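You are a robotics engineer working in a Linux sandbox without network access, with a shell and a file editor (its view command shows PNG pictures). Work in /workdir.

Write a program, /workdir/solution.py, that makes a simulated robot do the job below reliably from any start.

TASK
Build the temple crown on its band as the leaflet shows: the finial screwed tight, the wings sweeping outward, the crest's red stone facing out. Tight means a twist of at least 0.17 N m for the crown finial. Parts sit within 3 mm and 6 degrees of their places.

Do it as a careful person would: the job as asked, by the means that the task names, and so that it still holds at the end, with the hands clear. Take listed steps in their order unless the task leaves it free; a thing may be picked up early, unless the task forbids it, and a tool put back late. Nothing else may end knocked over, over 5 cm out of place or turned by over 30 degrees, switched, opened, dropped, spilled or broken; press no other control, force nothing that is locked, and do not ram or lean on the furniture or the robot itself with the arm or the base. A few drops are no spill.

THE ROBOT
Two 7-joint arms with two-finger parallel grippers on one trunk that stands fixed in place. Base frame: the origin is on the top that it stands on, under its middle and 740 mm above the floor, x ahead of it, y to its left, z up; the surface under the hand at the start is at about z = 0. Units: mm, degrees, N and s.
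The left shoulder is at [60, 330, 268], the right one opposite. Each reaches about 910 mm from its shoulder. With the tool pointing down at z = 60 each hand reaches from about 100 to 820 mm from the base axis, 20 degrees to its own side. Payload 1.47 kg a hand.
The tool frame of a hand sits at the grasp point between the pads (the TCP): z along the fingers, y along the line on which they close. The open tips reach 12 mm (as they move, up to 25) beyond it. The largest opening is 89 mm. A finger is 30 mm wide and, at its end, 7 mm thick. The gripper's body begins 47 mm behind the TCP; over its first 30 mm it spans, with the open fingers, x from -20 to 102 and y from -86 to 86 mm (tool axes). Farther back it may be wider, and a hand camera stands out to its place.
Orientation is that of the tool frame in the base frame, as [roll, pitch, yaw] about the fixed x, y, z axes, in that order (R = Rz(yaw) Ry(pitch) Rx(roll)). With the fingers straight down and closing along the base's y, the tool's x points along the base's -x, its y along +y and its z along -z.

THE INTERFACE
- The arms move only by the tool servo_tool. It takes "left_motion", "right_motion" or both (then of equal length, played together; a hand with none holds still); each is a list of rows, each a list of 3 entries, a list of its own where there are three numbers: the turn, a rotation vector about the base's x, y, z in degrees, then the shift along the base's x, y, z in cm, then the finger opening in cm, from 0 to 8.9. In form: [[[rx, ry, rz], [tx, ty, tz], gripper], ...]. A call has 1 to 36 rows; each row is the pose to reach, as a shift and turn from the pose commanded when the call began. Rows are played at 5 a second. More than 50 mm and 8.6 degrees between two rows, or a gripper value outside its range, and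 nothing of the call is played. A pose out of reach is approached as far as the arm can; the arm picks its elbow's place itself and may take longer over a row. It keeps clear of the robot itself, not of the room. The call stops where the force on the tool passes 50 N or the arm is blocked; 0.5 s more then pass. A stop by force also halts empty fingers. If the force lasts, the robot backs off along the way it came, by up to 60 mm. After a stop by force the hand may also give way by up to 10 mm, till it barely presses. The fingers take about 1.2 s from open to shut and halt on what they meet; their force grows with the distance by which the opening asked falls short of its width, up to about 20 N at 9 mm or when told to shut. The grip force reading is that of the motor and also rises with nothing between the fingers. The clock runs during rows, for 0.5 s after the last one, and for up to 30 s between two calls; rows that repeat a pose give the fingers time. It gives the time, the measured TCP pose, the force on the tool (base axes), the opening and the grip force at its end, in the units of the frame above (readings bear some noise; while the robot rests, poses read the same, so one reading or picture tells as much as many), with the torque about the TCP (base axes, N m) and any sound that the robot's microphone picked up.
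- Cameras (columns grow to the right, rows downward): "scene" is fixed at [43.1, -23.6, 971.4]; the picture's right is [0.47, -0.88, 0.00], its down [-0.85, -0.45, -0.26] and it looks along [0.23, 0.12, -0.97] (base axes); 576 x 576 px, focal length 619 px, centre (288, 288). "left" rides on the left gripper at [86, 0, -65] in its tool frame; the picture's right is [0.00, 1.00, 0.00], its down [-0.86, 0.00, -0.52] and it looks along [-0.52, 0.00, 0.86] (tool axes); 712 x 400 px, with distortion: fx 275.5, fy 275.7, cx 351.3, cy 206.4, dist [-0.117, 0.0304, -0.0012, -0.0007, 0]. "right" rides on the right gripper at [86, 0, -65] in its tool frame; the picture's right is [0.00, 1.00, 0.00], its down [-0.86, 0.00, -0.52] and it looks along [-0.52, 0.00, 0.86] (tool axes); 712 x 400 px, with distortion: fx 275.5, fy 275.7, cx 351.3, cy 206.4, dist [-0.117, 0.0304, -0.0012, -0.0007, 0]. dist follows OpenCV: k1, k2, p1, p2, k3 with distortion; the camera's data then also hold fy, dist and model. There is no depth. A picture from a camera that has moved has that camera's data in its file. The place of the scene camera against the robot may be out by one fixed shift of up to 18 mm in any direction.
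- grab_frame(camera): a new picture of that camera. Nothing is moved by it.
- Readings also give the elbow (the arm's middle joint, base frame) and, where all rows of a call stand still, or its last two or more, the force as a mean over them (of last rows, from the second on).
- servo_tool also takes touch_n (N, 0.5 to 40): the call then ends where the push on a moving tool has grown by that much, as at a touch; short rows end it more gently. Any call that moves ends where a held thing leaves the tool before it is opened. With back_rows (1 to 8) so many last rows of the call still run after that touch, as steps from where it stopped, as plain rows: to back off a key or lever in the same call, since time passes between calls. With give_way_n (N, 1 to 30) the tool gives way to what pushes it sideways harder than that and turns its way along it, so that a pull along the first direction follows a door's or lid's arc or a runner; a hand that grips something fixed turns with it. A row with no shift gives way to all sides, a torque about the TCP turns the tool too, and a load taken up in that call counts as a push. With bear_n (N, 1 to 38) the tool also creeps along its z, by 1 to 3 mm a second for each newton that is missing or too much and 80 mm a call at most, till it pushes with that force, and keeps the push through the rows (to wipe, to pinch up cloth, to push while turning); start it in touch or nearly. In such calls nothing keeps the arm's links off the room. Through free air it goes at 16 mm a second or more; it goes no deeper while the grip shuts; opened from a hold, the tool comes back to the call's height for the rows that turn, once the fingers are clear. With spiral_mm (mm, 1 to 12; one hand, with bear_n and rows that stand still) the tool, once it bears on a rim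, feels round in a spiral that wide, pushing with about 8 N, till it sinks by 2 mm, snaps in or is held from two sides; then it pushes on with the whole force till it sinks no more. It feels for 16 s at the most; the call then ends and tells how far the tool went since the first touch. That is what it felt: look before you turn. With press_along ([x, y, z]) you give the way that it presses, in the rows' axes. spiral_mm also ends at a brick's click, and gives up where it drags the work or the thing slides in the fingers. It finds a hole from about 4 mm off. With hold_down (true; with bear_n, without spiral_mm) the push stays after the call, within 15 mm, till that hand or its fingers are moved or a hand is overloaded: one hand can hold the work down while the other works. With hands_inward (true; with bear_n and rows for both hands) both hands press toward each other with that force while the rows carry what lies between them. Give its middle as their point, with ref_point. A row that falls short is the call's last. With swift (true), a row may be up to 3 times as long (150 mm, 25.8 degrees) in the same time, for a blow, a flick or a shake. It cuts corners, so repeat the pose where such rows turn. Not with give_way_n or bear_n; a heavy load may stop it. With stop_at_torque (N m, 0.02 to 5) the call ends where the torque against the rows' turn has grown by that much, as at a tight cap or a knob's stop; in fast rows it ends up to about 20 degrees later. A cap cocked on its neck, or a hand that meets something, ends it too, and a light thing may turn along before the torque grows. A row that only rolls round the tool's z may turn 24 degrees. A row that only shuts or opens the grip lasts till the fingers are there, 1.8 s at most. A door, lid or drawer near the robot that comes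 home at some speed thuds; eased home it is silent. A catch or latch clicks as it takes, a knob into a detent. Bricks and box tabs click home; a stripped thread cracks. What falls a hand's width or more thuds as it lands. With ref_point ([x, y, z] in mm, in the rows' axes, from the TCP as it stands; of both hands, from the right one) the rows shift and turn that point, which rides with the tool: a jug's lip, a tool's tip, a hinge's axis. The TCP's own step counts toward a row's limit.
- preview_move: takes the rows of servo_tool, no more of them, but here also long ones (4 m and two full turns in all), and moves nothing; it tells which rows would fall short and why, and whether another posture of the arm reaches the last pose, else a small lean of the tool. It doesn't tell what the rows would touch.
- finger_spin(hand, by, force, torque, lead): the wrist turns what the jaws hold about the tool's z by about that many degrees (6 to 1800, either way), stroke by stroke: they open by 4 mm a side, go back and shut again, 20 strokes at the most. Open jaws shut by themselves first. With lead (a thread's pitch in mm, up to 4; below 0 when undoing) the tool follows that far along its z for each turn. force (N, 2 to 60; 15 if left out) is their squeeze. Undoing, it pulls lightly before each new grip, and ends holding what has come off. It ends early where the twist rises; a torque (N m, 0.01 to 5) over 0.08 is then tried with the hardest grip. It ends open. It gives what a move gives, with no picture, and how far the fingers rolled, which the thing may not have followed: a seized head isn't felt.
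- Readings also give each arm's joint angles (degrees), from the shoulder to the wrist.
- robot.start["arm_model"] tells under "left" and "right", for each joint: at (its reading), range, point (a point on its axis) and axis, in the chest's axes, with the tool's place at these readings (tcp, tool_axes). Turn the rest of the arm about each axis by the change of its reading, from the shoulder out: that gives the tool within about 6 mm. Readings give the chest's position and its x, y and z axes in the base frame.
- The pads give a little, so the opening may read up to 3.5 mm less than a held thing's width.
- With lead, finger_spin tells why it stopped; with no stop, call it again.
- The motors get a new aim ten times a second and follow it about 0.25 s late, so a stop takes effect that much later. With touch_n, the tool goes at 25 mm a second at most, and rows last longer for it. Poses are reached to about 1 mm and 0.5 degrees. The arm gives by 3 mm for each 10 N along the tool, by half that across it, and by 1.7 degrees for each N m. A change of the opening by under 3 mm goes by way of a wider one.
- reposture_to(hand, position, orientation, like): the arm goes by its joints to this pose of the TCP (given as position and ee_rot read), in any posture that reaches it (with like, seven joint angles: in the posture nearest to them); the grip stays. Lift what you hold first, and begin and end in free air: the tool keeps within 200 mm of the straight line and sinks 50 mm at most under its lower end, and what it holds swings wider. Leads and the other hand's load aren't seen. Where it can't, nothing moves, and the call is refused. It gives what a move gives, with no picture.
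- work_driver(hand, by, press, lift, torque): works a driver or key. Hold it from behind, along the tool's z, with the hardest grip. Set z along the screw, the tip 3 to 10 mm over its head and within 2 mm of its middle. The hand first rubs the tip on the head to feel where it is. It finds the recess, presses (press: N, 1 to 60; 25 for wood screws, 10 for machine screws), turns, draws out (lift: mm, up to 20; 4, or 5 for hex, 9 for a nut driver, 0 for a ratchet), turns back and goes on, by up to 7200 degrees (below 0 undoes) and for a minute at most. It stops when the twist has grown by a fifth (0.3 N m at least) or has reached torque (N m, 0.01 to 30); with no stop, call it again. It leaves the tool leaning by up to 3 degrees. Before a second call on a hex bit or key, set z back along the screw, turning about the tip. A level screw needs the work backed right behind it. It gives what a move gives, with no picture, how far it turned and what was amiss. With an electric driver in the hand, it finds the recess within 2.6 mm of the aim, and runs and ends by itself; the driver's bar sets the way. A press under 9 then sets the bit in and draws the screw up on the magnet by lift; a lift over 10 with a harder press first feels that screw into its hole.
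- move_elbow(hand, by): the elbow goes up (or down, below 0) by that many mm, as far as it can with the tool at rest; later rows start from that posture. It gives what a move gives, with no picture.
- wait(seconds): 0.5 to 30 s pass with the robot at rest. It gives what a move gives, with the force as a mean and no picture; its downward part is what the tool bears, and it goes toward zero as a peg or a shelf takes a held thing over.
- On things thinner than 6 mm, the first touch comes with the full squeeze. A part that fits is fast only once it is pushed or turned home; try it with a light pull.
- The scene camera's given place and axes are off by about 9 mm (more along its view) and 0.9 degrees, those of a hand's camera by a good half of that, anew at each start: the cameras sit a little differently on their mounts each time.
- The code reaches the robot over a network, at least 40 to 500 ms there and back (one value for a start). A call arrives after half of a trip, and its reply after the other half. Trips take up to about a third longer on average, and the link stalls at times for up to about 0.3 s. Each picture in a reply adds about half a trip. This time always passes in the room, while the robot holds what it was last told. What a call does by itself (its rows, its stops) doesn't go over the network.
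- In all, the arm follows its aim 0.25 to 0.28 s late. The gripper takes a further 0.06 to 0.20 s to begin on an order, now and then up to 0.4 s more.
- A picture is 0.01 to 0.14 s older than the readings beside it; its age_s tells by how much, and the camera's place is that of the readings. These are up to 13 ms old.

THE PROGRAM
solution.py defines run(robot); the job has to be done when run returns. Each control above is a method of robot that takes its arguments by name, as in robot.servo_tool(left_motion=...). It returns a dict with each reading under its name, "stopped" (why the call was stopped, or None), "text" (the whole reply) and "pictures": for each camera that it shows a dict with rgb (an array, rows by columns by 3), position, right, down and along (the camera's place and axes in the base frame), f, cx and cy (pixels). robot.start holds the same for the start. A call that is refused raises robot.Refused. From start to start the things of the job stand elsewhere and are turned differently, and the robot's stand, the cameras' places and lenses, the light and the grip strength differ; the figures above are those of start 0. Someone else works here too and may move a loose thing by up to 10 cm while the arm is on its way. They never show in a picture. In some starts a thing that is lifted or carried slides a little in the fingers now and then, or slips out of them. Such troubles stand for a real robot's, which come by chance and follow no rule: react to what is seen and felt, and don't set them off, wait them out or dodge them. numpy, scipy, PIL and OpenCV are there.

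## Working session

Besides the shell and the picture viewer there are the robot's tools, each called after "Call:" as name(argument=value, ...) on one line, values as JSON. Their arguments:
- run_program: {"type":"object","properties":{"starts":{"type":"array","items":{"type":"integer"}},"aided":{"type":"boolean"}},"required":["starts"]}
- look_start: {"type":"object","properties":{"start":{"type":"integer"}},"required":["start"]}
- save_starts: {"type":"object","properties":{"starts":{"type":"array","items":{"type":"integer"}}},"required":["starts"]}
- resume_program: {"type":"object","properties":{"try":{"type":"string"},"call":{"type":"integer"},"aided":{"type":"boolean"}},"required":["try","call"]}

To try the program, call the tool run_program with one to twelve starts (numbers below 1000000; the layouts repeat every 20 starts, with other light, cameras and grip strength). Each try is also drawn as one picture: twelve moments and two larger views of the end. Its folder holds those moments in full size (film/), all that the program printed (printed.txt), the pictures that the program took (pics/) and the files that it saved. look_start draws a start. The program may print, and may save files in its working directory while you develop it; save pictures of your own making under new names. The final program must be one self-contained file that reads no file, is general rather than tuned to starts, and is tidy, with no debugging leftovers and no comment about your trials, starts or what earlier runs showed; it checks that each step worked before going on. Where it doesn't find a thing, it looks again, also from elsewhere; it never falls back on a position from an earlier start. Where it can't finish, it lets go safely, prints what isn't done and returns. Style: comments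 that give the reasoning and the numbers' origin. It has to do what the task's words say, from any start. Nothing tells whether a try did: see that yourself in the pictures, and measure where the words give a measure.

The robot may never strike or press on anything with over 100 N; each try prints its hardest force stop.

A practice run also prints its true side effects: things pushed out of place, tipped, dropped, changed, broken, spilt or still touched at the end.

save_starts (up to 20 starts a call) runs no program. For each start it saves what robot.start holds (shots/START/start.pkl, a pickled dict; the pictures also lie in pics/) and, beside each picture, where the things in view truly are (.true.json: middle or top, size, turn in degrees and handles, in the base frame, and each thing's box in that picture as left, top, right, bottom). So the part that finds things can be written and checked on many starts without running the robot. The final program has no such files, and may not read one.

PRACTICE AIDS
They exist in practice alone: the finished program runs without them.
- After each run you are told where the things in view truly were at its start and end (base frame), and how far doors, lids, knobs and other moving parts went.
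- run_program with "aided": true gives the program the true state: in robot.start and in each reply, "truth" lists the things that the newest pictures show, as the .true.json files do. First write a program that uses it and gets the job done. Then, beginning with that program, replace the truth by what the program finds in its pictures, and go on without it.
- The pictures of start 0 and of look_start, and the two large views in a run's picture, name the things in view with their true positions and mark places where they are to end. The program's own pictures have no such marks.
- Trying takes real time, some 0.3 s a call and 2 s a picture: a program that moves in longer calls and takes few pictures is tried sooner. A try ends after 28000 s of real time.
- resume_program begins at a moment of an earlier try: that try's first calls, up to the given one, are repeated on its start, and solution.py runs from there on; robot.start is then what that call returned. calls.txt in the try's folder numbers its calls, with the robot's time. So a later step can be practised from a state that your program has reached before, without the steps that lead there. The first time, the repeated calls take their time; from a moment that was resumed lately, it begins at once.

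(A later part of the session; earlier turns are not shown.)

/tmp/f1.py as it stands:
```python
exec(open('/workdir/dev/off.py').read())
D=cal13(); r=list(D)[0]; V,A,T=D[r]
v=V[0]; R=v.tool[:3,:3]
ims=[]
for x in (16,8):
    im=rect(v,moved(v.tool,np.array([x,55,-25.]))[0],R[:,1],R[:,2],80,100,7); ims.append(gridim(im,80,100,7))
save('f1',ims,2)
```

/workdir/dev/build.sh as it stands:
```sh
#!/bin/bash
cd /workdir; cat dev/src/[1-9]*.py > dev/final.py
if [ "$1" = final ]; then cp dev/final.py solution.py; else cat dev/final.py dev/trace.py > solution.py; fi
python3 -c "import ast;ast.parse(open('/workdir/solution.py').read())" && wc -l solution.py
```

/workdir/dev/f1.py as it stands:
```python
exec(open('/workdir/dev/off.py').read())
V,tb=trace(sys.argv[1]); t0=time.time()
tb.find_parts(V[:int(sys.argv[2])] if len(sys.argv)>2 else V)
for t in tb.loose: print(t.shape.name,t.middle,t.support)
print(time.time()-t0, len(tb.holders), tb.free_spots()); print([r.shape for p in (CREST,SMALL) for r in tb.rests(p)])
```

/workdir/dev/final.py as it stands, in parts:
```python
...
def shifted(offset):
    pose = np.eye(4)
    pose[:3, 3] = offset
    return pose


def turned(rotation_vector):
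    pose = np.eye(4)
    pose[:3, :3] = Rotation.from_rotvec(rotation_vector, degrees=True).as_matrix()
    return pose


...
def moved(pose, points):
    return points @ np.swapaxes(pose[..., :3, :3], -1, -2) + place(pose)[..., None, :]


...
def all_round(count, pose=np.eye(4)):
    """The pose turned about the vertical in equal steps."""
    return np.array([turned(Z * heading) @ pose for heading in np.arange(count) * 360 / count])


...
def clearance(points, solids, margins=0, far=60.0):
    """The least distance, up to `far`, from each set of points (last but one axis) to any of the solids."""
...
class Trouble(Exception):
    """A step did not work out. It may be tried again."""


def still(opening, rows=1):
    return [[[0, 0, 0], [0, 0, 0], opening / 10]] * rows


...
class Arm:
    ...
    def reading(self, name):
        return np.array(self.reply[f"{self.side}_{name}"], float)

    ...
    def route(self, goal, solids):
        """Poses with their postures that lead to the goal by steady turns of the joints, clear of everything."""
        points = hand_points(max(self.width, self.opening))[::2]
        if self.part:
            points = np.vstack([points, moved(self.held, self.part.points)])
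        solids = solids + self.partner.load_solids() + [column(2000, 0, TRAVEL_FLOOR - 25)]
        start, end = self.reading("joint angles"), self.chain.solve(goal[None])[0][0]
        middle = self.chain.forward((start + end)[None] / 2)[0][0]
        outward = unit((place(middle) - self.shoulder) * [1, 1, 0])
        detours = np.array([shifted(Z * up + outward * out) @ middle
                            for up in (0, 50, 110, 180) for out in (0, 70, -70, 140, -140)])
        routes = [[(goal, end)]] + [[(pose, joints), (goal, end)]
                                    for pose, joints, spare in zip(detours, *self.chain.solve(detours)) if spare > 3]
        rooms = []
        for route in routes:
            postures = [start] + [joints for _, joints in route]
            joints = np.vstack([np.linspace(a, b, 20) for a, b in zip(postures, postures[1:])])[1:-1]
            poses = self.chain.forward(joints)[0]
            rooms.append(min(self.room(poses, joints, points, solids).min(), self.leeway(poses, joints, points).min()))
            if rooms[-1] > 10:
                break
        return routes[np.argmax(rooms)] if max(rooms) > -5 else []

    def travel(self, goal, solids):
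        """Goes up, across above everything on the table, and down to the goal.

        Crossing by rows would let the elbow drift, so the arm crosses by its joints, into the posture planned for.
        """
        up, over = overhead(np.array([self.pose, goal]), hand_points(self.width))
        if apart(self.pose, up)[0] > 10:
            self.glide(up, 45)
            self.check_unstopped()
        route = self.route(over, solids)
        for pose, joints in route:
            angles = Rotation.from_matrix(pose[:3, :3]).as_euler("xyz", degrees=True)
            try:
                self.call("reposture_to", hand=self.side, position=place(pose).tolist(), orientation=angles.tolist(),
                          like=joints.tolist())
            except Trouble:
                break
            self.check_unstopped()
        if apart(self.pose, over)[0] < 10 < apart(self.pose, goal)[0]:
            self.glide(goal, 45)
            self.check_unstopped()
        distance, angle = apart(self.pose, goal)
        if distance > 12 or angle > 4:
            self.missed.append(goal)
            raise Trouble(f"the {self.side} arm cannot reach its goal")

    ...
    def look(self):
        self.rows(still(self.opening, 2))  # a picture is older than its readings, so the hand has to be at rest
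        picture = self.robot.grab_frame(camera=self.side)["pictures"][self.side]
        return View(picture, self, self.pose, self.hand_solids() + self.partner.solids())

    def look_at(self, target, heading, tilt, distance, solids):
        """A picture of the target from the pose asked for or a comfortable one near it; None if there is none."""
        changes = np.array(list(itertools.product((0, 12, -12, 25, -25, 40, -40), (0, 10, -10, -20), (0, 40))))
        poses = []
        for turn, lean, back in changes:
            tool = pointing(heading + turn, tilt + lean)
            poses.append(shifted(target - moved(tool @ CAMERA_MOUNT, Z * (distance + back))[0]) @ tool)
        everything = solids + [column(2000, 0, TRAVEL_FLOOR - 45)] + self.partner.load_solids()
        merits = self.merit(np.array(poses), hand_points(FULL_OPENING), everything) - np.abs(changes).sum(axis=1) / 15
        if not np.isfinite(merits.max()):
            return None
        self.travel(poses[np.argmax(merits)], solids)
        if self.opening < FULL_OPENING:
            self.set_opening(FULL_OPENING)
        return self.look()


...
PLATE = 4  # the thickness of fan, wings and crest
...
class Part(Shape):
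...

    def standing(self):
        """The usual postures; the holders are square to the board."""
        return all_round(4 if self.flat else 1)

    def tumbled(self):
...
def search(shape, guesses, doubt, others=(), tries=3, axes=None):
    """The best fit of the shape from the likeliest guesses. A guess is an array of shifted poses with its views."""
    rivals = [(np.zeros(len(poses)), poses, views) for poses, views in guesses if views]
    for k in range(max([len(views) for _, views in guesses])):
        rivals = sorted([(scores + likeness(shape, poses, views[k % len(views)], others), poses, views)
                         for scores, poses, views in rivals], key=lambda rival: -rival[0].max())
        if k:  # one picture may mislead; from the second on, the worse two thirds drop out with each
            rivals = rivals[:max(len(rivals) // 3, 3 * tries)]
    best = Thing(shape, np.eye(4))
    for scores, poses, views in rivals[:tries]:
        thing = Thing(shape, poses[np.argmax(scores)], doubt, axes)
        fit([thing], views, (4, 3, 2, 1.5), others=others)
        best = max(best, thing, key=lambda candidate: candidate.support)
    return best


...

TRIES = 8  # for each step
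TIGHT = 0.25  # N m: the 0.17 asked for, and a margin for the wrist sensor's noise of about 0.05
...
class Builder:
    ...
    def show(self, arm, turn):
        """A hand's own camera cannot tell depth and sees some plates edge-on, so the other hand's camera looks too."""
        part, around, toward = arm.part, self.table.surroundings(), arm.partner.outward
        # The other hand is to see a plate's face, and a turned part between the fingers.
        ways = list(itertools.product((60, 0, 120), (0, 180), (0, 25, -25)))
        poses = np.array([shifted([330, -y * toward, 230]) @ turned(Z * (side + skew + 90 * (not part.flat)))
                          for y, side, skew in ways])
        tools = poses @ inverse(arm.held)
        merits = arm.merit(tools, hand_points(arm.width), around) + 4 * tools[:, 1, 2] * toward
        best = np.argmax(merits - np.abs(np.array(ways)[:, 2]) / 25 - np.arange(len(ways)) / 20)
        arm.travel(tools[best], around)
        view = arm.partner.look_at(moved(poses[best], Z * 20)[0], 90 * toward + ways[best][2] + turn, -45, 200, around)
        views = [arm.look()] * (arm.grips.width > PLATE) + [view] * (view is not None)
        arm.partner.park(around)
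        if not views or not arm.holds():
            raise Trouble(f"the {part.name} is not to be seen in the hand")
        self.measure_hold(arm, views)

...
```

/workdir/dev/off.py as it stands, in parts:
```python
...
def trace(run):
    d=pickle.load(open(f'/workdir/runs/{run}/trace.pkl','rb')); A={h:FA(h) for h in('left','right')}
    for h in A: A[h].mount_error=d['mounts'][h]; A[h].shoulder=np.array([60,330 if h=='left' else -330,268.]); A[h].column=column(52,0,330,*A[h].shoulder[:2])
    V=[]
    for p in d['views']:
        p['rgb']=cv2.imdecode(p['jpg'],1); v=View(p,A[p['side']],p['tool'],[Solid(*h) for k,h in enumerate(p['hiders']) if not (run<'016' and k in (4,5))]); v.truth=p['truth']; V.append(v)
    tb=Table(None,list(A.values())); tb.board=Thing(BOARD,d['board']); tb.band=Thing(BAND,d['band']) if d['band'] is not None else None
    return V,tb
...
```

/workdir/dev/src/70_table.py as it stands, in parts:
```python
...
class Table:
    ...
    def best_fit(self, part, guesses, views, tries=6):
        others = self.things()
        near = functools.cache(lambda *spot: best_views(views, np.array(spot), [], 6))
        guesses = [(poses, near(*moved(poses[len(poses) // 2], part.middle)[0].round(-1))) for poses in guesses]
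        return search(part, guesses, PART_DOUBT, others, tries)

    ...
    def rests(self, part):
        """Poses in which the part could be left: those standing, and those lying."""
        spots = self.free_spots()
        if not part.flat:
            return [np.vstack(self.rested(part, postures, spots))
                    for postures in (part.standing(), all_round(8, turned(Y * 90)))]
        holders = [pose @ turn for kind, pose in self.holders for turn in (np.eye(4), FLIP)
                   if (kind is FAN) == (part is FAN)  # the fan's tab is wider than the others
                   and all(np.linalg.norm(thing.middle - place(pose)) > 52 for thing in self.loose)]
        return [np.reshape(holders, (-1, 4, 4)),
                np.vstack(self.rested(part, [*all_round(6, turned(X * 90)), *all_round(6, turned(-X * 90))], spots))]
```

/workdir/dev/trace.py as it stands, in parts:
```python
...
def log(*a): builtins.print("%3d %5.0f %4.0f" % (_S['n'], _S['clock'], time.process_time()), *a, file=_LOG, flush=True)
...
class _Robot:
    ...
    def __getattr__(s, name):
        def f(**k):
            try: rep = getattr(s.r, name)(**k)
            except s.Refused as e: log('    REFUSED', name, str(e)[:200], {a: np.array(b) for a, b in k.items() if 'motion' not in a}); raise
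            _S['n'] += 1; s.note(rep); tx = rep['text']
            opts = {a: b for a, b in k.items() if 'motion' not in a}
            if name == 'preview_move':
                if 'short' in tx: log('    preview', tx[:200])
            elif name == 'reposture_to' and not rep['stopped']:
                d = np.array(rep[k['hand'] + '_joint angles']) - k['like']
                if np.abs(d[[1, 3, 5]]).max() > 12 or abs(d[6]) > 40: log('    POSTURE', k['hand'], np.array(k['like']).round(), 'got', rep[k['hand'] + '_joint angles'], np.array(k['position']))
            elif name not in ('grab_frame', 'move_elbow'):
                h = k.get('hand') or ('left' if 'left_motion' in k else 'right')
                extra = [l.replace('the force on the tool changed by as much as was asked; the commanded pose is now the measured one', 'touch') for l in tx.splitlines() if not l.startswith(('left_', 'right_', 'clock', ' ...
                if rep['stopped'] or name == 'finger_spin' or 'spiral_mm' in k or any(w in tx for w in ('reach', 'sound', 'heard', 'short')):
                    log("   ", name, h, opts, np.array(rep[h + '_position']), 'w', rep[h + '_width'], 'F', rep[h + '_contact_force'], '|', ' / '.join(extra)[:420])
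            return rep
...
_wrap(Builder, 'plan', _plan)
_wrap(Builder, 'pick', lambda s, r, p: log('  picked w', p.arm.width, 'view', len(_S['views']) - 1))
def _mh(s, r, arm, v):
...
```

Call:
run_program(starts=[7,1,5,0], aided=true)

```text
start 7: the program ran to its end; ended at 190 s after 110 calls; force stops 0; side effects: crown tier large is still touched; picture: runs/021_start7/film.png
truly, at the start (base frame, mm): bedded crown band middle [260.0, -50.0, 85.0], turned -90.0 degrees; large crown tier middle [445.0, -58.0, 28.0], turned 45.0 degrees; medium crown tier middle [137.0, 101.0, 14.0], turned 62.0 degrees; small crown tier middle [352.0, 63.0, 24.0], turned 156.0 degrees; round crown fan middle [355.0, -250.0, 60.0], turned -90.0 degrees; leaf crest middle [195.0, -250.0, 48.0], turned -90.0 degrees; crown wing middle [275.0, -205.0, 46.0], turned -90.0 degrees; crown wing middle [275.0, -305.0, 46.0], turned -90.0 degrees; crown finial middle [163.0, 236.0, 33.0], turned -48.0 degrees; crown leaflet middle [604.0, 3.0, 133.0], turned -89.0 degrees; red work board middle [320.0, -50.0, 13.0], turned -90.0 degrees; yellow polishing cloth middle [541.0, 341.0, 20.0]; washing basket middle [385.0, 394.0, 30.0], turned -90.0 degrees; blue work t-shirt middle [299.0, 391.0, 50.0]; folded blue t-shirt middle [346.0, -536.0, 29.0], turned -89.0 degrees; folded blue t-shirt middle [359.0, -534.0, 9.0], turned -91.0 degrees
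truly, at the end (base frame, mm): bedded crown band middle [260.0, -50.0, 85.0], turned -90.0 degrees; large crown tier middle [329.0, 60.0, 244.0], turned -53.0 degrees; medium crown tier middle [137.0, 101.0, 14.0], turned 62.0 degrees; small crown tier middle [352.0, 63.0, 24.0], turned 156.0 degrees; round crown fan middle [355.0, -250.0, 60.0], turned -90.0 degrees; leaf crest middle [195.0, -250.0, 48.0], turned -90.0 degrees; crown wing middle [275.0, -205.0, 46.0], turned -90.0 degrees; crown wing middle [275.0, -305.0, 46.0], turned -90.0 degrees; crown finial middle [163.0, 236.0, 33.0], turned -48.0 degrees; red work board middle [320.0, -50.0, 13.0], turned -90.0 degrees; crown leaflet middle [604.0, 3.0, 133.0], turned -89.0 degrees; blue work t-shirt middle [299.0, 391.0, 50.0]; washing basket middle [385.0, 394.0, 30.0], turned -90.0 degrees; yellow polishing cloth middle [541.0, 341.0, 20.0]
CRASH TypeError("can't multiply sequence by non-int of type 'numpy.bool'")

start 1: the program ran to its end; ended at 205 s after 115 calls; force stops 0; side effects: crown tier large is still touched; picture: runs/021_start1/film.png
truly, at the start (base frame, mm): bedded crown band middle [245.0, -37.0, 85.0], turned -80.0 degrees; large crown tier middle [164.0, 199.0, 28.0], turned -70.0 degrees; medium crown tier middle [451.0, -14.0, 26.0], turned -57.0 degrees; small crown tier middle [192.0, -179.0, 24.0], turned -120.0 degrees; round crown fan middle [355.0, -250.0, 60.0], turned -90.0 degrees; leaf crest middle [195.0, -250.0, 48.0], turned -90.0 degrees; crown wing middle [275.0, -205.0, 46.0], turned -90.0 degrees; crown wing middle [275.0, -305.0, 46.0], turned -90.0 degrees; crown finial middle [430.0, 226.0, 33.0], turned -70.0 degrees;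 crown leaflet middle [623.0, 41.0, 133.0], turned -90.0 degrees; red work board middle [320.0, -50.0, 13.0], turned -90.0 degrees; folded blue t-shirt middle [346.0, -536.0, 29.0], turned -89.0 degrees; folded blue t-shirt middle [359.0, -534.0, 9.0], turned -91.0 degrees; blue work t-shirt middle [299.0, 391.0, 50.0]; yellow polishing cloth middle [541.0, 341.0, 20.0]
truly, at the end (base frame, mm): bedded crown band middle [245.0, -37.0, 85.0], turned -80.0 degrees; large crown tier middle [330.0, -60.0, 244.0], turned -119.0 degrees; medium crown tier middle [451.0, -14.0, 26.0], turned -57.0 degrees; small crown tier middle [192.0, -179.0, 24.0], turned -120.0 degrees; round crown fan middle [355.0, -250.0, 60.0], turned -90.0 degrees; leaf crest middle [195.0, -250.0, 48.0], turned -90.0 degrees; crown wing middle [275.0, -205.0, 46.0], turned -90.0 degrees; crown wing middle [275.0, -305.0, 46.0], turned -90.0 degrees; crown finial middle [430.0, 226.0, 33.0], turned -70.0 degrees; red work board middle [320.0, -50.0, 13.0], turned -90.0 degrees; crown leaflet middle [623.0, 41.0, 133.0], turned -90.0 degrees
CRASH TypeError("can't multiply sequence by non-int of type 'numpy.bool'")

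start 5: the program ran to its end; ended at 610 s after 374 calls; force stops 0; side effects: crown tier large is still touched; picture: runs/021_start5/film.png
truly, at the start (base frame, mm): bedded crown band middle [246.0, -83.0, 85.0], turned 14.0 degrees; large crown tier middle [371.0, 109.0, 28.0], turned 168.0 degrees; medium crown tier middle [147.0, 90.0, 21.0], turned -22.0 degrees; small crown tier middle [363.0, 215.0, 24.0], turned -86.0 degrees; round crown fan middle [355.0, -250.0, 60.0], turned -90.0 degrees; leaf crest middle [195.0, -250.0, 48.0], turned -90.0 degrees; crown wing middle [275.0, -205.0, 46.0], turned -90.0 degrees; crown wing middle [275.0, -305.0, 46.0], turned -90.0 degrees; crown finial middle [191.0, 157.0, 33.0], turned -82.0 degrees; crown leaflet middle [598.0, -15.0, 133.0], turned -90.0 degrees; red work board middle [320.0, -50.0, 13.0], turned -90.0 degrees; folded blue t-shirt middle [346.0, -536.0, 29.0], turned -89.0 degrees; folded blue t-shirt middle [359.0, -534.0, 9.0], turned -91.0 degrees; blue work t-shirt middle [299.0, 391.0, 50.0]; yellow polishing cloth middle [541.0, 341.0, 20.0]; washing basket middle [385.0, 394.0, 30.0], turned -90.0 degrees
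truly, at the end (base frame, mm): bedded crown band middle [246.0, -83.0, 85.0], turned 14.0 degrees; large crown tier middle [329.0, -60.0, 245.0], turned 160.0 degrees; medium crown tier middle [147.0, 90.0, 21.0], turned -22.0 degrees; small crown tier middle [363.0, 215.0, 24.0], turned -86.0 degrees; round crown fan middle [355.0, -250.0, 60.0], turned -90.0 degrees; leaf crest middle [195.0, -250.0, 48.0], turned -90.0 degrees; crown wing middle [275.0, -205.0, 46.0], turned -90.0 degrees; crown wing middle [275.0, -305.0, 46.0], turned -90.0 degrees; crown finial middle [191.0, 157.0, 33.0], turned -82.0 degrees; red work board middle [320.0, -50.0, 13.0], turned -90.0 degrees; crown leaflet middle [598.0, -15.0, 133.0], turned -90.0 degrees; blue work t-shirt middle [299.0, 391.0, 50.0]
truly, parts that move: red gift box inner wall turns from 90 (shut) to 0 (open) degrees: -0 at the start, -0 to -0 on the way, -0 at the end; red gift box wall top turns from 90 (shut) to 0 (open) degrees: -0 at the start, -0 to -0 on the way, -0 at the end
Trouble: the right arm was stopped on its way: stopped in row 5 (right hand): the held thing left the tool; the commanded pose is now the measured one
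Trouble: the right arm was stopped on its way: stopped (right hand): the held thing left the tool; the commanded pose is now the measured one
Trouble: the right arm was stopped on its way: stopped in row 5 (right hand): the held thing left the tool; the commanded pose is now the measured one
CRASH TypeError("can't multiply sequence by non-int of type 'numpy.bool'")

start 0: the program ran to its end; ended at 676 s after 352 calls; force stops 0; side effects: crown tier large is still touched; picture: runs/021_start0/film.png
truly, at the start (base frame, mm): bedded crown band middle [300.0, 64.0, 85.0], turned 149.0 degrees; large crown tier middle [276.0, 313.0, 28.0], turned 8.0 degrees; medium crown tier middle [148.0, 207.0, 21.0], turned -132.0 degrees; small crown tier middle [109.0, -74.0, 12.0], turned -55.0 degrees; round crown fan middle [355.0, -150.0, 60.0], turned -90.0 degrees; leaf crest middle [195.0, -150.0, 48.0], turned -90.0 degrees; crown wing middle [275.0, -105.0, 46.0], turned -90.0 degrees; crown wing middle [275.0, -205.0, 46.0], turned -90.0 degrees; crown finial middle [423.0, 228.0, 33.0], turned 144.0 degrees; red work board middle [320.0, 50.0, 13.0], turned -90.0 degrees; blue work t-shirt middle [299.0, 490.0, 50.0]; crown leaflet middle [610.0, 56.0, 133.0], turned -89.0 degrees; yellow polishing cloth middle [541.0, 441.0, 20.0]; washing basket middle [385.0, 494.0, 30.0], turned -90.0 degrees; folded blue t-shirt middle [345.0, -436.0, 29.0], turned -90.0 degrees; pink polishing cloth middle [539.0, 544.0, 27.0]
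truly, at the end (base frame, mm): bedded crown band middle [300.0, 64.0, 85.0], turned 149.0 degrees; large crown tier middle [330.0, -59.0, 245.0], turned -29.0 degrees; medium crown tier middle [148.0, 207.0, 21.0], turned -132.0 degrees; small crown tier middle [109.0, -74.0, 12.0], turned -55.0 degrees; round crown fan middle [355.0, -150.0, 60.0], turned -90.0 degrees; leaf crest middle [195.0, -150.0, 48.0], turned -90.0 degrees; crown wing middle [275.0, -105.0, 46.0], turned -90.0 degrees; crown wing middle [275.0, -205.0, 46.0], turned -90.0 degrees; crown finial middle [423.0, 228.0, 33.0], turned 144.0 degrees; red work board middle [320.0, 50.0, 13.0], turned -90.0 degrees; crown leaflet middle [610.0, 56.0, 133.0], turned -89.0 degrees; folded blue t-shirt middle [345.0, -436.0, 29.0], turned -90.0 degrees; folded blue t-shirt middle [359.0, -434.0, 9.0], turned -91.0 degrees
Trouble: the right arm cannot reach its goal
Trouble: the right arm cannot reach its goal
Trouble: the right arm cannot reach its goal
CRASH TypeError("can't multiply sequence by non-int of type 'numpy.bool'")
```

```bash
cd /workdir && cat > dev/lg <<'E'
#!/bin/bash
cut -c1-${W:-230} /workdir/runs/$1/log.txt | grep -v "${V:-  found\|refit True\|touch_n.*| .*touch}"
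E
chmod +x dev/lg; for k in 7 5 0; do echo == $k; dev/lg 021_start$k | grep -v '^ *File\|^ *[~^]\|^    [a-z]' | head -50; done
```

```text
== 7
 77   105   16 band [259.9 -49.9  85. ] tilt 0 yaw -90 sup 0.81 | err [-0.1  0.1  0. ] true tilt 0 yaw -90.0 board [319.9 -49.9  -0. ] 0.84 [array([-1.3, -5.1,  1.2, -0.3,  0.7, -0.3]), array([-2. , -1.7, 13.7,  0.6, -0.1,  0.3])]
 87   124   17 find_parts views [0, 1, 2, 3, 4, 5, 6, 7, 8, 9, 10, 11, 12, 13, 14, 15, 16, 17]
 87   124   17   at seat None
 90   158   59 PLAN large tier left 19.7 w58 grip [-3.   0.  28.3] z [0.64, -0.0, -0.77] x [0.77, 0.0, 0.64] tool [441.8 -58.1  40.7] heading 7 [ 60.  27.  -7. 122. -73.  33. 126.]
 94   166   60   hover large tier [444.6 -57.9  27.9] tilt 0 yaw -173 sup 0.81 | err [-0.4  0.1 -0.1] true tilt 0 yaw 45.0
102   177   60   picked w 57.2 view 18
110   190   60 Traceback (most recent call last):
TypeError: can't multiply sequence by non-int of type 'numpy.bool'

110   190   60 END
== 5
 37    57    8     route 2 left [230.  -89.4 269. ] [ 260.6 -103.6  268.3] [ 66.  -4.   0. 115.   5.  70. -96.] [ 65.  -4.   0. 116.  -0.  63.   0.]
 78   112   16 band [246.  -82.9  85. ] tilt 0 yaw 14 sup 0.81 | err [-0.   0.1  0. ] true tilt 0 yaw 14.0 board [319.9 -49.9  -0. ] 0.87 [array([-3.9,  1.4, -4.6,  0.4,  0. ,  0.1]), array([-4.6,  1.6, -9.9,  0.3,  0.1,  0.5])]
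 88   131   17 find_parts views [0, 1, 2, 3, 4, 5, 6, 7, 8, 9, 10, 11, 12, 13, 14, 15, 16, 17]
 88   131   17   at seat None
109   188   62   tumbled [18, 19, 20, 21] medium tier [372.4 111.   36.1] tilt 107 yaw -124 sup 0.38 | err [225.4  21.   15.1] true tilt 24 yaw -22.0
111   199   64 PLAN large tier right 19.7 w58 grip [-3.   0.  28.3] z [0.64, -0.0, -0.77] x [0.77, 0.0, 0.64] tool [371.4 106.   40.6] heading 101 [  42.   24.    6.  125.   82.   29. -127.]
115   209   64   hover large tier [371.1 109.1  27.7] tilt 0 yaw -79 sup 0.81 | err [ 0.1  0.1 -0.3] true tilt 0 yaw 168.0
127   224   65   picked w 57.4 view 22
128   226   65     servo_tool right {} [370.9 106.6 280.9] w 0.0 F [-0.9, -1.0, 0.1] | heard: thud / stopped in row 5 (right hand): the held thing left the tool; the commanded pose is now the measured one
128   226   65 TROUBLE in travel the right arm was stopped on its way: stopped in row 5 (right hand): the held thing left the tool; the commanded pose is now the measured one
128   226   65 PRINT Trouble: the right arm was stopped on its way: stopped in row 5 (right hand): the held thing left the tool; the commanded pose is now the measured one
179   301   67 find_parts views [23, 24, 25, 26, 27, 28, 29, 30, 31, 32, 33]
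179   301   68   at seat None
200   338   81   tumbled [34, 35, 36, 37] medium tier [147.1  90.8  21.1] tilt 23 yaw 179 sup 0.69 | err [0.1 0.8 0.1] true tilt 24 yaw -22.0
203   349   84 PLAN large tier right 19.7 w58 grip [-3.   0.  28.3] z [0.64, -0.0, -0.77] x [0.77, 0.0, 0.64] tool [365.9 111.2  40.3] heading -11 [ 73.  29.  -7. 118. -60.  42. 127.]
207   359   84   hover large tier [368.8 110.7  27.5] tilt 0 yaw -11 sup 0.80 | err [-0.2 -0.3 -0.5] true tilt 0 yaw 156.0
225   378   85   picked w 58.0 view 38
226   380   85     servo_tool right {} [365.7 111.  281. ] w 57.5 F [-0.2, 0.9, -0.2] | heard: thud
227   381   85     reposture_to right {'hand': 'right', 'position': [330.0260641915415, -63.075578221462685, 280.92308989050014], 'orientation': [-179.96716678683842, -40.03390997086704, 90.22987328906227], 'like': [36.58651185608
227   381   85 TROUBLE in travel the right arm was stopped on its way: stopped (right hand): the held thing left the tool; the commanded pose is now the measured one
227   381   85 PRINT Trouble: the right arm was stopped on its way: stopped (right hand): the held thing left the tool; the commanded pose is now the measured one
278   459   88 find_parts views [39, 40, 41, 42, 43, 44, 45, 46, 47, 48, 49]
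278   459   88   at seat None
281   467   93 PLAN large tier right 19.7 w58 grip [-3.   0.  28.3] z [0.64, -0.0, -0.77] x [0.77, 0.0, 0.64] tool [364.4 116.6  40.3] heading -59 [ 72.  46.  -5.  85. -28.  76. 140.]
285   475   93   hover large tier [365.9 114.   27.4] tilt 0 yaw -59 sup 0.81 | err [-0.1  0.  -0.6] true tilt 0 yaw 172.0
294   487   93   picked w 57.9 view 50
295   490   93     servo_tool right {} [363.4 115.4 280.6] w 0.0 F [-0.6, 0.1, 0.4] | heard: thud / stopped in row 5 (right hand): the held thing left the tool; the commanded pose is now the measured one
295   490   93 TROUBLE in travel the right arm was stopped on its way: stopped in row 5 (right hand): the held thing left the tool; the commanded pose is now the measured one
295   490   93 PRINT Trouble: the right arm was stopped on its way: stopped in row 5 (right hand): the held thing left the tool; the commanded pose is now the measured one
348   567   96 find_parts views [51, 52, 53, 54, 55, 56, 57, 58, 59, 60, 61]
348   567   96   at seat None
351   575  102 PLAN large tier right 19.7 w58 grip [-3.   0.  28.3] z [0.64, -0.0, -0.77] x [0.77, 0.0, 0.64] tool [379.6 118.2  40.5] heading 104 [  41.   27.    7.  121.   75.   31. -124.]
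355   585  102   hover large tier [379.1 121.1  27.6] tilt 0 yaw 104 sup 0.83 | err [ 0.1  0.1 -0.4] true tilt 0 yaw 177.0
365   598  102   picked w 58.0 view 62
374   610  102 Traceback (most recent call last):
TypeError: can't multiply sequence by non-int of type 'numpy.bool'

374   610  103 END
== 0
 78   133   17 band [300.  64.  85.] tilt 0 yaw 149 sup 0.85 | err [-0. -0.  0.] true tilt 0 yaw 149.0 board [320.  50.   0.] 0.89 [array([-2. ,  2.2, -9.1,  0.1,  0.5,  0. ]), array([-3.3, -1.8,  9. , -0.5,  0.3, -0.3])]
 88   155   18 find_parts views [0, 1, 2, 3, 4, 5, 6, 7, 8, 9, 10, 11, 12, 13, 14, 15, 16, 17]
 88   155   18   at seat None
104   212   56     route 0 right [ 98.3 -33.6 267.6] [  63.  -123.2  268.3] [ 79. -40.   2. 146.   4.  70. -33.] [  92.  -61.    1.  155.   -3.   83. -132.]
104   212   56 TROUBLE in travel the right arm cannot reach its goal
104   212   56 PRINT Trouble: the right arm cannot reach its goal
155   301   59 find_parts views [21, 22, 23, 24, 25, 26, 27, 28, 29, 30, 31]
155   301   59   at seat None
171   336   67     route 0 right [ 97.1 -34.2 269.5] [ 74.6 -88.4 268.3] [ 79. -40.   2. 145.   4.  70. -32.] [  83.  -46.   -1.  148.    4.   81. -119.]
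171   336   67 TROUBLE in travel the right arm cannot reach its goal
171   336   67 PRINT Trouble: the right arm cannot reach its goal
222   426   71 find_parts views [35, 36, 37, 38, 39, 40, 41, 42, 43, 44, 45]
222   426   71   at seat None
238   459   78     route 0 right [ 97.1 -35.4 267.1] [ 72.2 -68.5 268.3] [ 79. -40.   2. 146.   4.  70. -32.] [ 84. -44.  -1. 147.   5.  77. -91.]
238   459   78 TROUBLE in travel the right arm cannot reach its goal
238   459   78 PRINT Trouble: the right arm cannot reach its goal
291   548   80 find_parts views [49, 50, 51, 52, 53, 54, 55, 56, 57, 58, 59]
291   548   80   at seat None
306   579   86 no view right (array([112.4, -73.5,  25. ]), np.float64(213.43737984744007), -5, 235)
313   595   87     route 2 left [ 72.9 -77.4 269. ] [  90.4 -107.9  268.3] [ 82. -14.   3. 125.   6.  69. -89.] [ 85. -10.  -0. 122.   3.  64. -39.]
319   603   87     route 2 left [  90.3 -107.7  267.7] [179.  -50.1 268.3] [ 78. -10.   6. 123.   5.  64. -41.] [ 70. -15.  -0. 126.   5.  69.  87.]
324   611   93   tumbled [60, 61, 62, 63, 64, 65] medium tier [109.7 -73.6  12.4] tilt 2 yaw 0 sup 0.22 | err [ -38.3 -280.6   -8.6] true tilt 24 yaw -132.0
324   611  100   tumbled [60, 61, 62, 63, 64, 65] small tier [108.7 -73.8  11.8] tilt 178 yaw 179 sup 0.57 | err [-0.3  0.2 -0.2] true tilt 180 yaw -55.0
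326   631  102 PLAN large tier right 19.7 w58 grip [-3.   0.  28.3] z [0.64, -0.0, -0.77] x [0.77, 0.0, 0.64] tool [277.8 310.5  40.7] heading 126 [  55.   46.   11.   91.   51.   37. -105.]
326   631  102     route 2 right [ 230.1 -769.9  290.2] [277.8 310.5 273.9] [-63.  -1.  -6. 108.  -0.  73. -39.] [ 57.  27.   5.  84.  41.  57. -84.]
331   642  102   hover large tier [276.1 313.   27.8] tilt 0 yaw -54 sup 0.77 | err [ 0.1  0.  -0.2] true tilt 0 yaw 8.0
344   661  102   picked w 56.0 view 66
352   675  103 Traceback (most recent call last):
TypeError: can't multiply sequence by non-int of type 'numpy.bool'

352   675  103 END
```

```bash
cd /workdir && cat > dev/sub.py <<'E'
def sub(f,a,b):
    import glob
    p=glob.glob('/workdir/dev/src/'+f+'*')[0] if not f.startswith('/') else f; s=open(p).read(); assert s.count(a)==1,(f,s.count(a),a); open(p,'w').write(s.replace(a,b))
E
python3 - <<'E'
exec(open('/workdir/dev/sub.py').read())
sub('80','''        views = [arm.look()] * (arm.grips.width > PLATE) + [view] * (view is not None)
''','''        views = [view] if view else []
        if arm.grips.width > PLATE:
            views.append(arm.look())
''')
sub('30','''    """A step did not work out. It may be tried again."""
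''','''    """A step did not work out. It may be tried again."""


class OutOfReach(Trouble):
    """An arm found no way to its goal."""
''')
sub('30','raise Trouble(f"the {self.side} arm cannot reach its goal")','raise OutOfReach(f"the {self.side} arm cannot reach its goal")')
sub('30','''        detours = np.array([shifted(Z * up + outward * out) @ middle
                            for up in (0, 50, 110, 180) for out in (0, 70, -70, 140, -140)])
''','''        asides = [outward * out for out in (0, 70, -70, 140, -140)] + [X * 100, X * 200]  # the latter, round the mast
        detours = np.array([shifted(Z * up + aside) @ middle for up in (0, 50, 110, 180) for aside in asides])
''')
sub('30','''        self.travel(poses[np.argmax(merits)], solids)
''','''        try:
            self.travel(poses[np.argmax(merits)], solids)
        except OutOfReach:
            return None
''')
sub('50','''    def standing(self):
        """The usual postures; the holders are square to the board."""
        return all_round(4 if self.flat else 1)
''','''    def standing(self):
        """The usual postures: in a holder, square to the board; else upright, astride the board's edge or upturned."""
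        return all_round(4) if self.flat else [turned(-Y * tilt) for tilt in (0, 20, 180)]
''')
sub('70','for postures in (part.standing(), all_round(8, turned(Y * 90)))]','for postures in (all_round(1), all_round(8, turned(Y * 90)))]')
sub('70','''        guesses = [(poses, near(*moved(poses[len(poses) // 2], part.middle)[0].round(-1))) for poses in guesses]
        return''','''        guesses = [poses[clearance(moved(poses, part.middle), others, far=10.0) > 3] for poses in guesses]
        guesses = [(poses, near(*moved(poses[len(poses) // 2], part.middle)[0].round(-1)))
                   for poses in guesses if len(poses)]
        return''')
sub('60','for k in range(max([len(views) for _, views in guesses])):','for k in range(max([len(views) for _, views in guesses], default=0)):')
sub('80','TRIES = 8  #','TRIES = 12  #')
sub('/workdir/dev/trace.py',"log('  picked w', p.arm.width,","log('  picked w', p.arm.width, p.arm.reading('grasp_force'),")
sub('/workdir/dev/trace.py',"opts = {a: b for a, b in k.items() if 'motion' not in a}","opts = {a: b for a, b in k.items() if 'motion' not in a and a not in ('position', 'orientation', 'like', 'hand')}")
E
dev/build.sh; sed -i 's/^tb.find_parts/tb.orbit=lambda *a: print("ORBIT",a[1]) or []; tb.nearest_arm=lambda p: type("A",(),{"partner":0})\ntb.find_parts/' dev/f1.py; python3 dev/f1.py 021_start5 18 & python3 dev/f1.py 021_start0 18; wait
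```

```text
1641 solution.py
large tier [370.8  109.    27.72] 0.8170227312406141
medium tier [147.21  90.13  21.43] 0.7787978560203261
small tier [362.83 214.9   23.89] 0.7960412994697443
finial [190.98 156.88  33.6 ] 0.5711412652719476
fan [ 355.22 -250.1    59.89] 0.778285491828235
wing [ 274.75 -205.16   45.25] 0.8163866195160123
wing [ 274.87 -305.27   45.39] 0.7835902957060161
crest [ 195.   -250.01   46.96] 0.8188573919687059
73.44758129119873 4 [[ 259.96   90.11   12.  ]
 [ 399.94 -149.9    12.  ]]
[(0, 4, 4), (24, 4, 4), (2, 4, 4), (16, 4, 4)]
large tier [275.97 313.05  27.79] 0.8203975354439629
medium tier [147.98 207.17  21.49] 0.7868450132220373
small tier [108.15 -74.22  11.11] 0.6754463629356879
finial [423.   228.15  33.8 ] 0.7128199496864449
fan [ 355.1  -150.04   60.09] 0.7688955502173485
wing [ 274.97 -105.31   45.52] 0.8238692224873189
wing [ 274.93 -205.14   45.46] 0.7853247296938037
crest [ 195.05 -150.17   47.01] 0.7797432381522509
81.06933546066284 4 [[399.98 -50.04  12.  ]
 [259.98 209.96  12.  ]]
[(0, 4, 4), (24, 4, 4), (2, 4, 4), (16, 4, 4)]
```

Call:
run_program(starts=[7,1,5,0], aided=true)

```text
start 7: the program ran to its end; ended at 1199 s after 711 calls; force stops 0; side effects: none; picture: runs/022_start7/film.png
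truly, at the start (base frame, mm): bedded crown band middle [260.0, -50.0, 85.0], turned -90.0 degrees; large crown tier middle [445.0, -58.0, 28.0], turned 45.0 degrees; medium crown tier middle [137.0, 101.0, 14.0], turned 62.0 degrees; small crown tier middle [352.0, 63.0, 24.0], turned 156.0 degrees; round crown fan middle [355.0, -250.0, 60.0], turned -90.0 degrees; leaf crest middle [195.0, -250.0, 48.0], turned -90.0 degrees; crown wing middle [275.0, -205.0, 46.0], turned -90.0 degrees; crown wing middle [275.0, -305.0, 46.0], turned -90.0 degrees; crown finial middle [163.0, 236.0, 33.0], turned -48.0 degrees; crown leaflet middle [604.0, 3.0, 133.0], turned -89.0 degrees; red work board middle [320.0, -50.0, 13.0], turned -90.0 degrees; yellow polishing cloth middle [541.0, 341.0, 20.0]; washing basket middle [385.0, 394.0, 30.0], turned -90.0 degrees; blue work t-shirt middle [299.0, 391.0, 50.0]; folded blue t-shirt middle [346.0, -536.0, 29.0], turned -89.0 degrees; folded blue t-shirt middle [359.0, -534.0, 9.0], turned -91.0 degrees
truly, at the end (base frame, mm): bedded crown band middle [260.0, -50.0, 85.0], turned -90.0 degrees; large crown tier middle [261.0, -50.0, 81.0], turned -74.0 degrees; medium crown tier middle [260.0, -50.0, 110.0], turned -13.0 degrees; small crown tier middle [260.0, -50.0, 135.0], turned -106.0 degrees; round crown fan middle [300.0, -50.0, 94.0], turned -90.0 degrees; leaf crest middle [220.0, -50.0, 82.0], turned -90.0 degrees; crown wing middle [260.0, -102.0, 80.0], turned -90.0 degrees; crown wing middle [260.0, 3.0, 80.0], turned 90.0 degrees; crown finial middle [260.0, -50.0, 168.0], turned 108.0 degrees; wooden cloth tray middle [355.0, 595.0, 10.0], turned 0.0 degrees; folded blue t-shirt middle [346.0, -536.0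, 29.0], turned -89.0 degrees; folded blue t-shirt middle [359.0, -534.0, 9.0], turned -91.0 degrees
truly, parts that move: red gift box inner wall turns from 90 (shut) to 0 (open) degrees: -0 at the start, -0 to -0 on the way, -0 at the end; red gift box wall top turns from 90 (shut) to 0 (open) degrees: -0 at the start, -0 to -0 on the way, -0 at the end
Trouble: the right arm was stopped on its way: stopped (left hand): the arm was blocked (arm near the other arm); the commanded pose is now the measured one
Trouble: the right arm cannot reach its goal
The crown is built.

start 1: the program ran to its end; ended at 1620 s after 919 calls; force stops 0; side effects: none; picture: runs/022_start1/film.png
truly, at the start (base frame, mm): bedded crown band middle [245.0, -37.0, 85.0], turned -80.0 degrees; large crown tier middle [164.0, 199.0, 28.0], turned -70.0 degrees; medium crown tier middle [451.0, -14.0, 26.0], turned -57.0 degrees; small crown tier middle [192.0, -179.0, 24.0], turned -120.0 degrees; round crown fan middle [355.0, -250.0, 60.0], turned -90.0 degrees; leaf crest middle [195.0, -250.0, 48.0], turned -90.0 degrees; crown wing middle [275.0, -205.0, 46.0], turned -90.0 degrees; crown wing middle [275.0, -305.0, 46.0], turned -90.0 degrees; crown finial middle [430.0, 226.0, 33.0], turned -70.0 degrees; crown leaflet middle [623.0, 41.0, 133.0], turned -90.0 degrees; red work board middle [320.0, -50.0, 13.0], turned -90.0 degrees; folded blue t-shirt middle [346.0, -536.0, 29.0], turned -89.0 degrees; folded blue t-shirt middle [359.0, -534.0, 9.0], turned -91.0 degrees; blue work t-shirt middle [299.0, 391.0, 50.0]; yellow polishing cloth middle [541.0, 341.0, 20.0]
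truly, at the end (base frame, mm): bedded crown band middle [245.0, -37.0, 85.0], turned -80.0 degrees; large crown tier middle [245.0, -37.0, 81.0], turned -73.0 degrees; medium crown tier middle [245.0, -37.0, 110.0], turned 47.0 degrees; small crown tier middle [245.0, -38.0, 135.0], turned -67.0 degrees; round crown fan middle [285.0, -30.0, 94.0], turned -80.0 degrees; leaf crest middle [205.0, -43.0, 82.0], turned -81.0 degrees; crown wing middle [236.0, 15.0, 80.0], turned 100.0 degrees; crown wing middle [254.0, -89.0, 80.0], turned -80.0 degrees; crown finial middle [245.0, -37.0, 168.0], turned 116.0 degrees; folded blue t-shirt middle [346.0, -536.0, 29.0], turned -89.0 degrees; folded blue t-shirt middle [359.0, -534.0, 9.0], turned -91.0 degrees
truly, parts that move: red gift box inner wall turns from 90 (shut) to 0 (open) degrees: -0 at the start, -0 to -0 on the way, -0 at the end; red gift box wall top turns from 90 (shut) to 0 (open) degrees: -0 at the start, -0 to -0 on the way, -0 at the end; red gift box left front ear turns from 90 (shut) to 0 (open) degrees: -0 at the start, -0 to -0 on the way, -0 at the end
Trouble: the right arm was stopped on its way: stopped in row 5 (right hand): the held thing left the tool; the commanded pose is now the measured one
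Trouble: the medium tier is no longer where it was
Trouble: the left arm was stopped on its way: stopped (left hand): the held thing left the tool; the commanded pose is now the measured one
Trouble: the left arm was stopped on its way: stopped in row 2 (left hand): the held thing left the tool; the commanded pose is now the measured one
The crown is built.

start 5: the program ran to its end; ended at 1447 s after 841 calls; force stops 0; side effects: none; picture: runs/022_start5/film.png
truly, at the start (base frame, mm): bedded crown band middle [246.0, -83.0, 85.0], turned 14.0 degrees; large crown tier middle [371.0, 109.0, 28.0], turned 168.0 degrees; medium crown tier middle [147.0, 90.0, 21.0], turned -22.0 degrees; small crown tier middle [363.0, 215.0, 24.0], turned -86.0 degrees; round crown fan middle [355.0, -250.0, 60.0], turned -90.0 degrees; leaf crest middle [195.0, -250.0, 48.0], turned -90.0 degrees; crown wing middle [275.0, -205.0, 46.0], turned -90.0 degrees; crown wing middle [275.0, -305.0, 46.0], turned -90.0 degrees; crown finial middle [191.0, 157.0, 33.0], turned -82.0 degrees; crown leaflet middle [598.0, -15.0, 133.0], turned -90.0 degrees; red work board middle [320.0, -50.0, 13.0], turned -90.0 degrees; folded blue t-shirt middle [346.0, -536.0, 29.0], turned -89.0 degrees; folded blue t-shirt middle [359.0, -534.0, 9.0], turned -91.0 degrees; blue work t-shirt middle [299.0, 391.0, 50.0]; yellow polishing cloth middle [541.0, 341.0, 20.0]; washing basket middle [385.0, 394.0, 30.0], turned -90.0 degrees
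truly, at the end (base frame, mm): bedded crown band middle [246.0, -83.0, 85.0], turned 14.0 degrees; large crown tier middle [247.0, -83.0, 81.0], turned 179.0 degrees; medium crown tier middle [247.0, -82.0, 110.0], turned 27.0 degrees; small crown tier middle [245.0, -83.0, 135.0], turned -30.0 degrees; round crown fan middle [236.0, -44.0, 94.0], turned 14.0 degrees; leaf crest middle [255.0, -121.0, 82.0], turned 14.0 degrees; crown wing middle [195.0, -96.0, 80.0], turned -166.0 degrees; crown wing middle [297.0, -70.0, 80.0], turned 14.0 degrees; crown finial middle [246.0, -83.0, 168.0], turned -90.0 degrees; folded blue t-shirt middle [346.0, -536.0, 29.0], turned -89.0 degrees; folded blue t-shirt middle [359.0, -534.0, 9.0], turned -91.0 degrees
truly, parts that move: red gift box inner wall turns from 90 (shut) to 0 (open) degrees: -0 at the start, -0 to -0 on the way, -0 at the end; red gift box left front ear turns from 90 (shut) to 0 (open) degrees: -0 at the start, -0 to -0 on the way, -0 at the end; red gift box wall top turns from 90 (shut) to 0 (open) degrees: -0 at the start, -0 to -0 on the way, -0 at the end
Trouble: the medium tier is no longer where it was
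Trouble: the right arm was stopped on its way: stopped in row 3 (right hand): the held thing left the tool; the commanded pose is now the measured one
Trouble: the crest had to be put down for a new grip
The crown is built.

start 0: the program ran to its end; ended at 1331 s after 711 calls; force stops 0; side effects: none; picture: runs/022_start0/film.png
truly, at the start (base frame, mm): bedded crown band middle [300.0, 64.0, 85.0], turned 149.0 degrees; large crown tier middle [276.0, 313.0, 28.0], turned 8.0 degrees; medium crown tier middle [148.0, 207.0, 21.0], turned -132.0 degrees; small crown tier middle [109.0, -74.0, 12.0], turned -55.0 degrees; round crown fan middle [355.0, -150.0, 60.0], turned -90.0 degrees; leaf crest middle [195.0, -150.0, 48.0], turned -90.0 degrees; crown wing middle [275.0, -105.0, 46.0], turned -90.0 degrees; crown wing middle [275.0, -205.0, 46.0], turned -90.0 degrees; crown finial middle [423.0, 228.0, 33.0], turned 144.0 degrees; red work board middle [320.0, 50.0, 13.0], turned -90.0 degrees; blue work t-shirt middle [299.0, 490.0, 50.0]; crown leaflet middle [610.0, 56.0, 133.0], turned -89.0 degrees; yellow polishing cloth middle [541.0, 441.0, 20.0]; washing basket middle [385.0, 494.0, 30.0], turned -90.0 degrees; folded blue t-shirt middle [345.0, -436.0, 29.0], turned -90.0 degrees; pink polishing cloth middle [539.0, 544.0, 27.0]
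truly, at the end (base frame, mm): bedded crown band middle [300.0, 64.0, 85.0], turned 149.0 degrees; large crown tier middle [300.0, 64.0, 82.0], turned 17.0 degrees; medium crown tier middle [148.0, 207.0, 21.0], turned -132.0 degrees; small crown tier middle [109.0, -74.0, 12.0], turned -55.0 degrees; round crown fan middle [355.0, -150.0, 60.0], turned -90.0 degrees; leaf crest middle [195.0, -150.0, 48.0], turned -90.0 degrees; crown wing middle [275.0, -105.0, 46.0], turned -90.0 degrees; crown wing middle [275.0, -205.0, 46.0], turned -90.0 degrees; crown finial middle [423.0, 228.0, 33.0], turned 144.0 degrees; wooden cloth tray middle [355.0, 695.0, 10.0], turned 0.0 degrees; blue work t-shirt middle [299.0, 490.0, 50.0]; washing basket middle [385.0, 494.0, 30.0], turned -90.0 degrees; folded blue t-shirt middle [345.0, -436.0, 29.0], turned -90.0 degrees
Trouble: the right arm cannot reach its goal
Trouble: the right arm cannot reach its goal
Trouble: the right arm cannot reach its goal
Trouble: the right arm cannot reach its goal
Trouble: the right arm cannot reach its goal
Trouble: the right arm cannot reach its goal
Trouble: the right arm cannot reach its goal
Trouble: the right arm cannot reach its goal
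Trouble: the right arm cannot reach its goal
Trouble: the right arm cannot reach its goal
Trouble: the right arm cannot reach its goal
Trouble: the right arm cannot reach its goal
Not done: medium tier, small tier, finial, fan, wing, wing, crest
```

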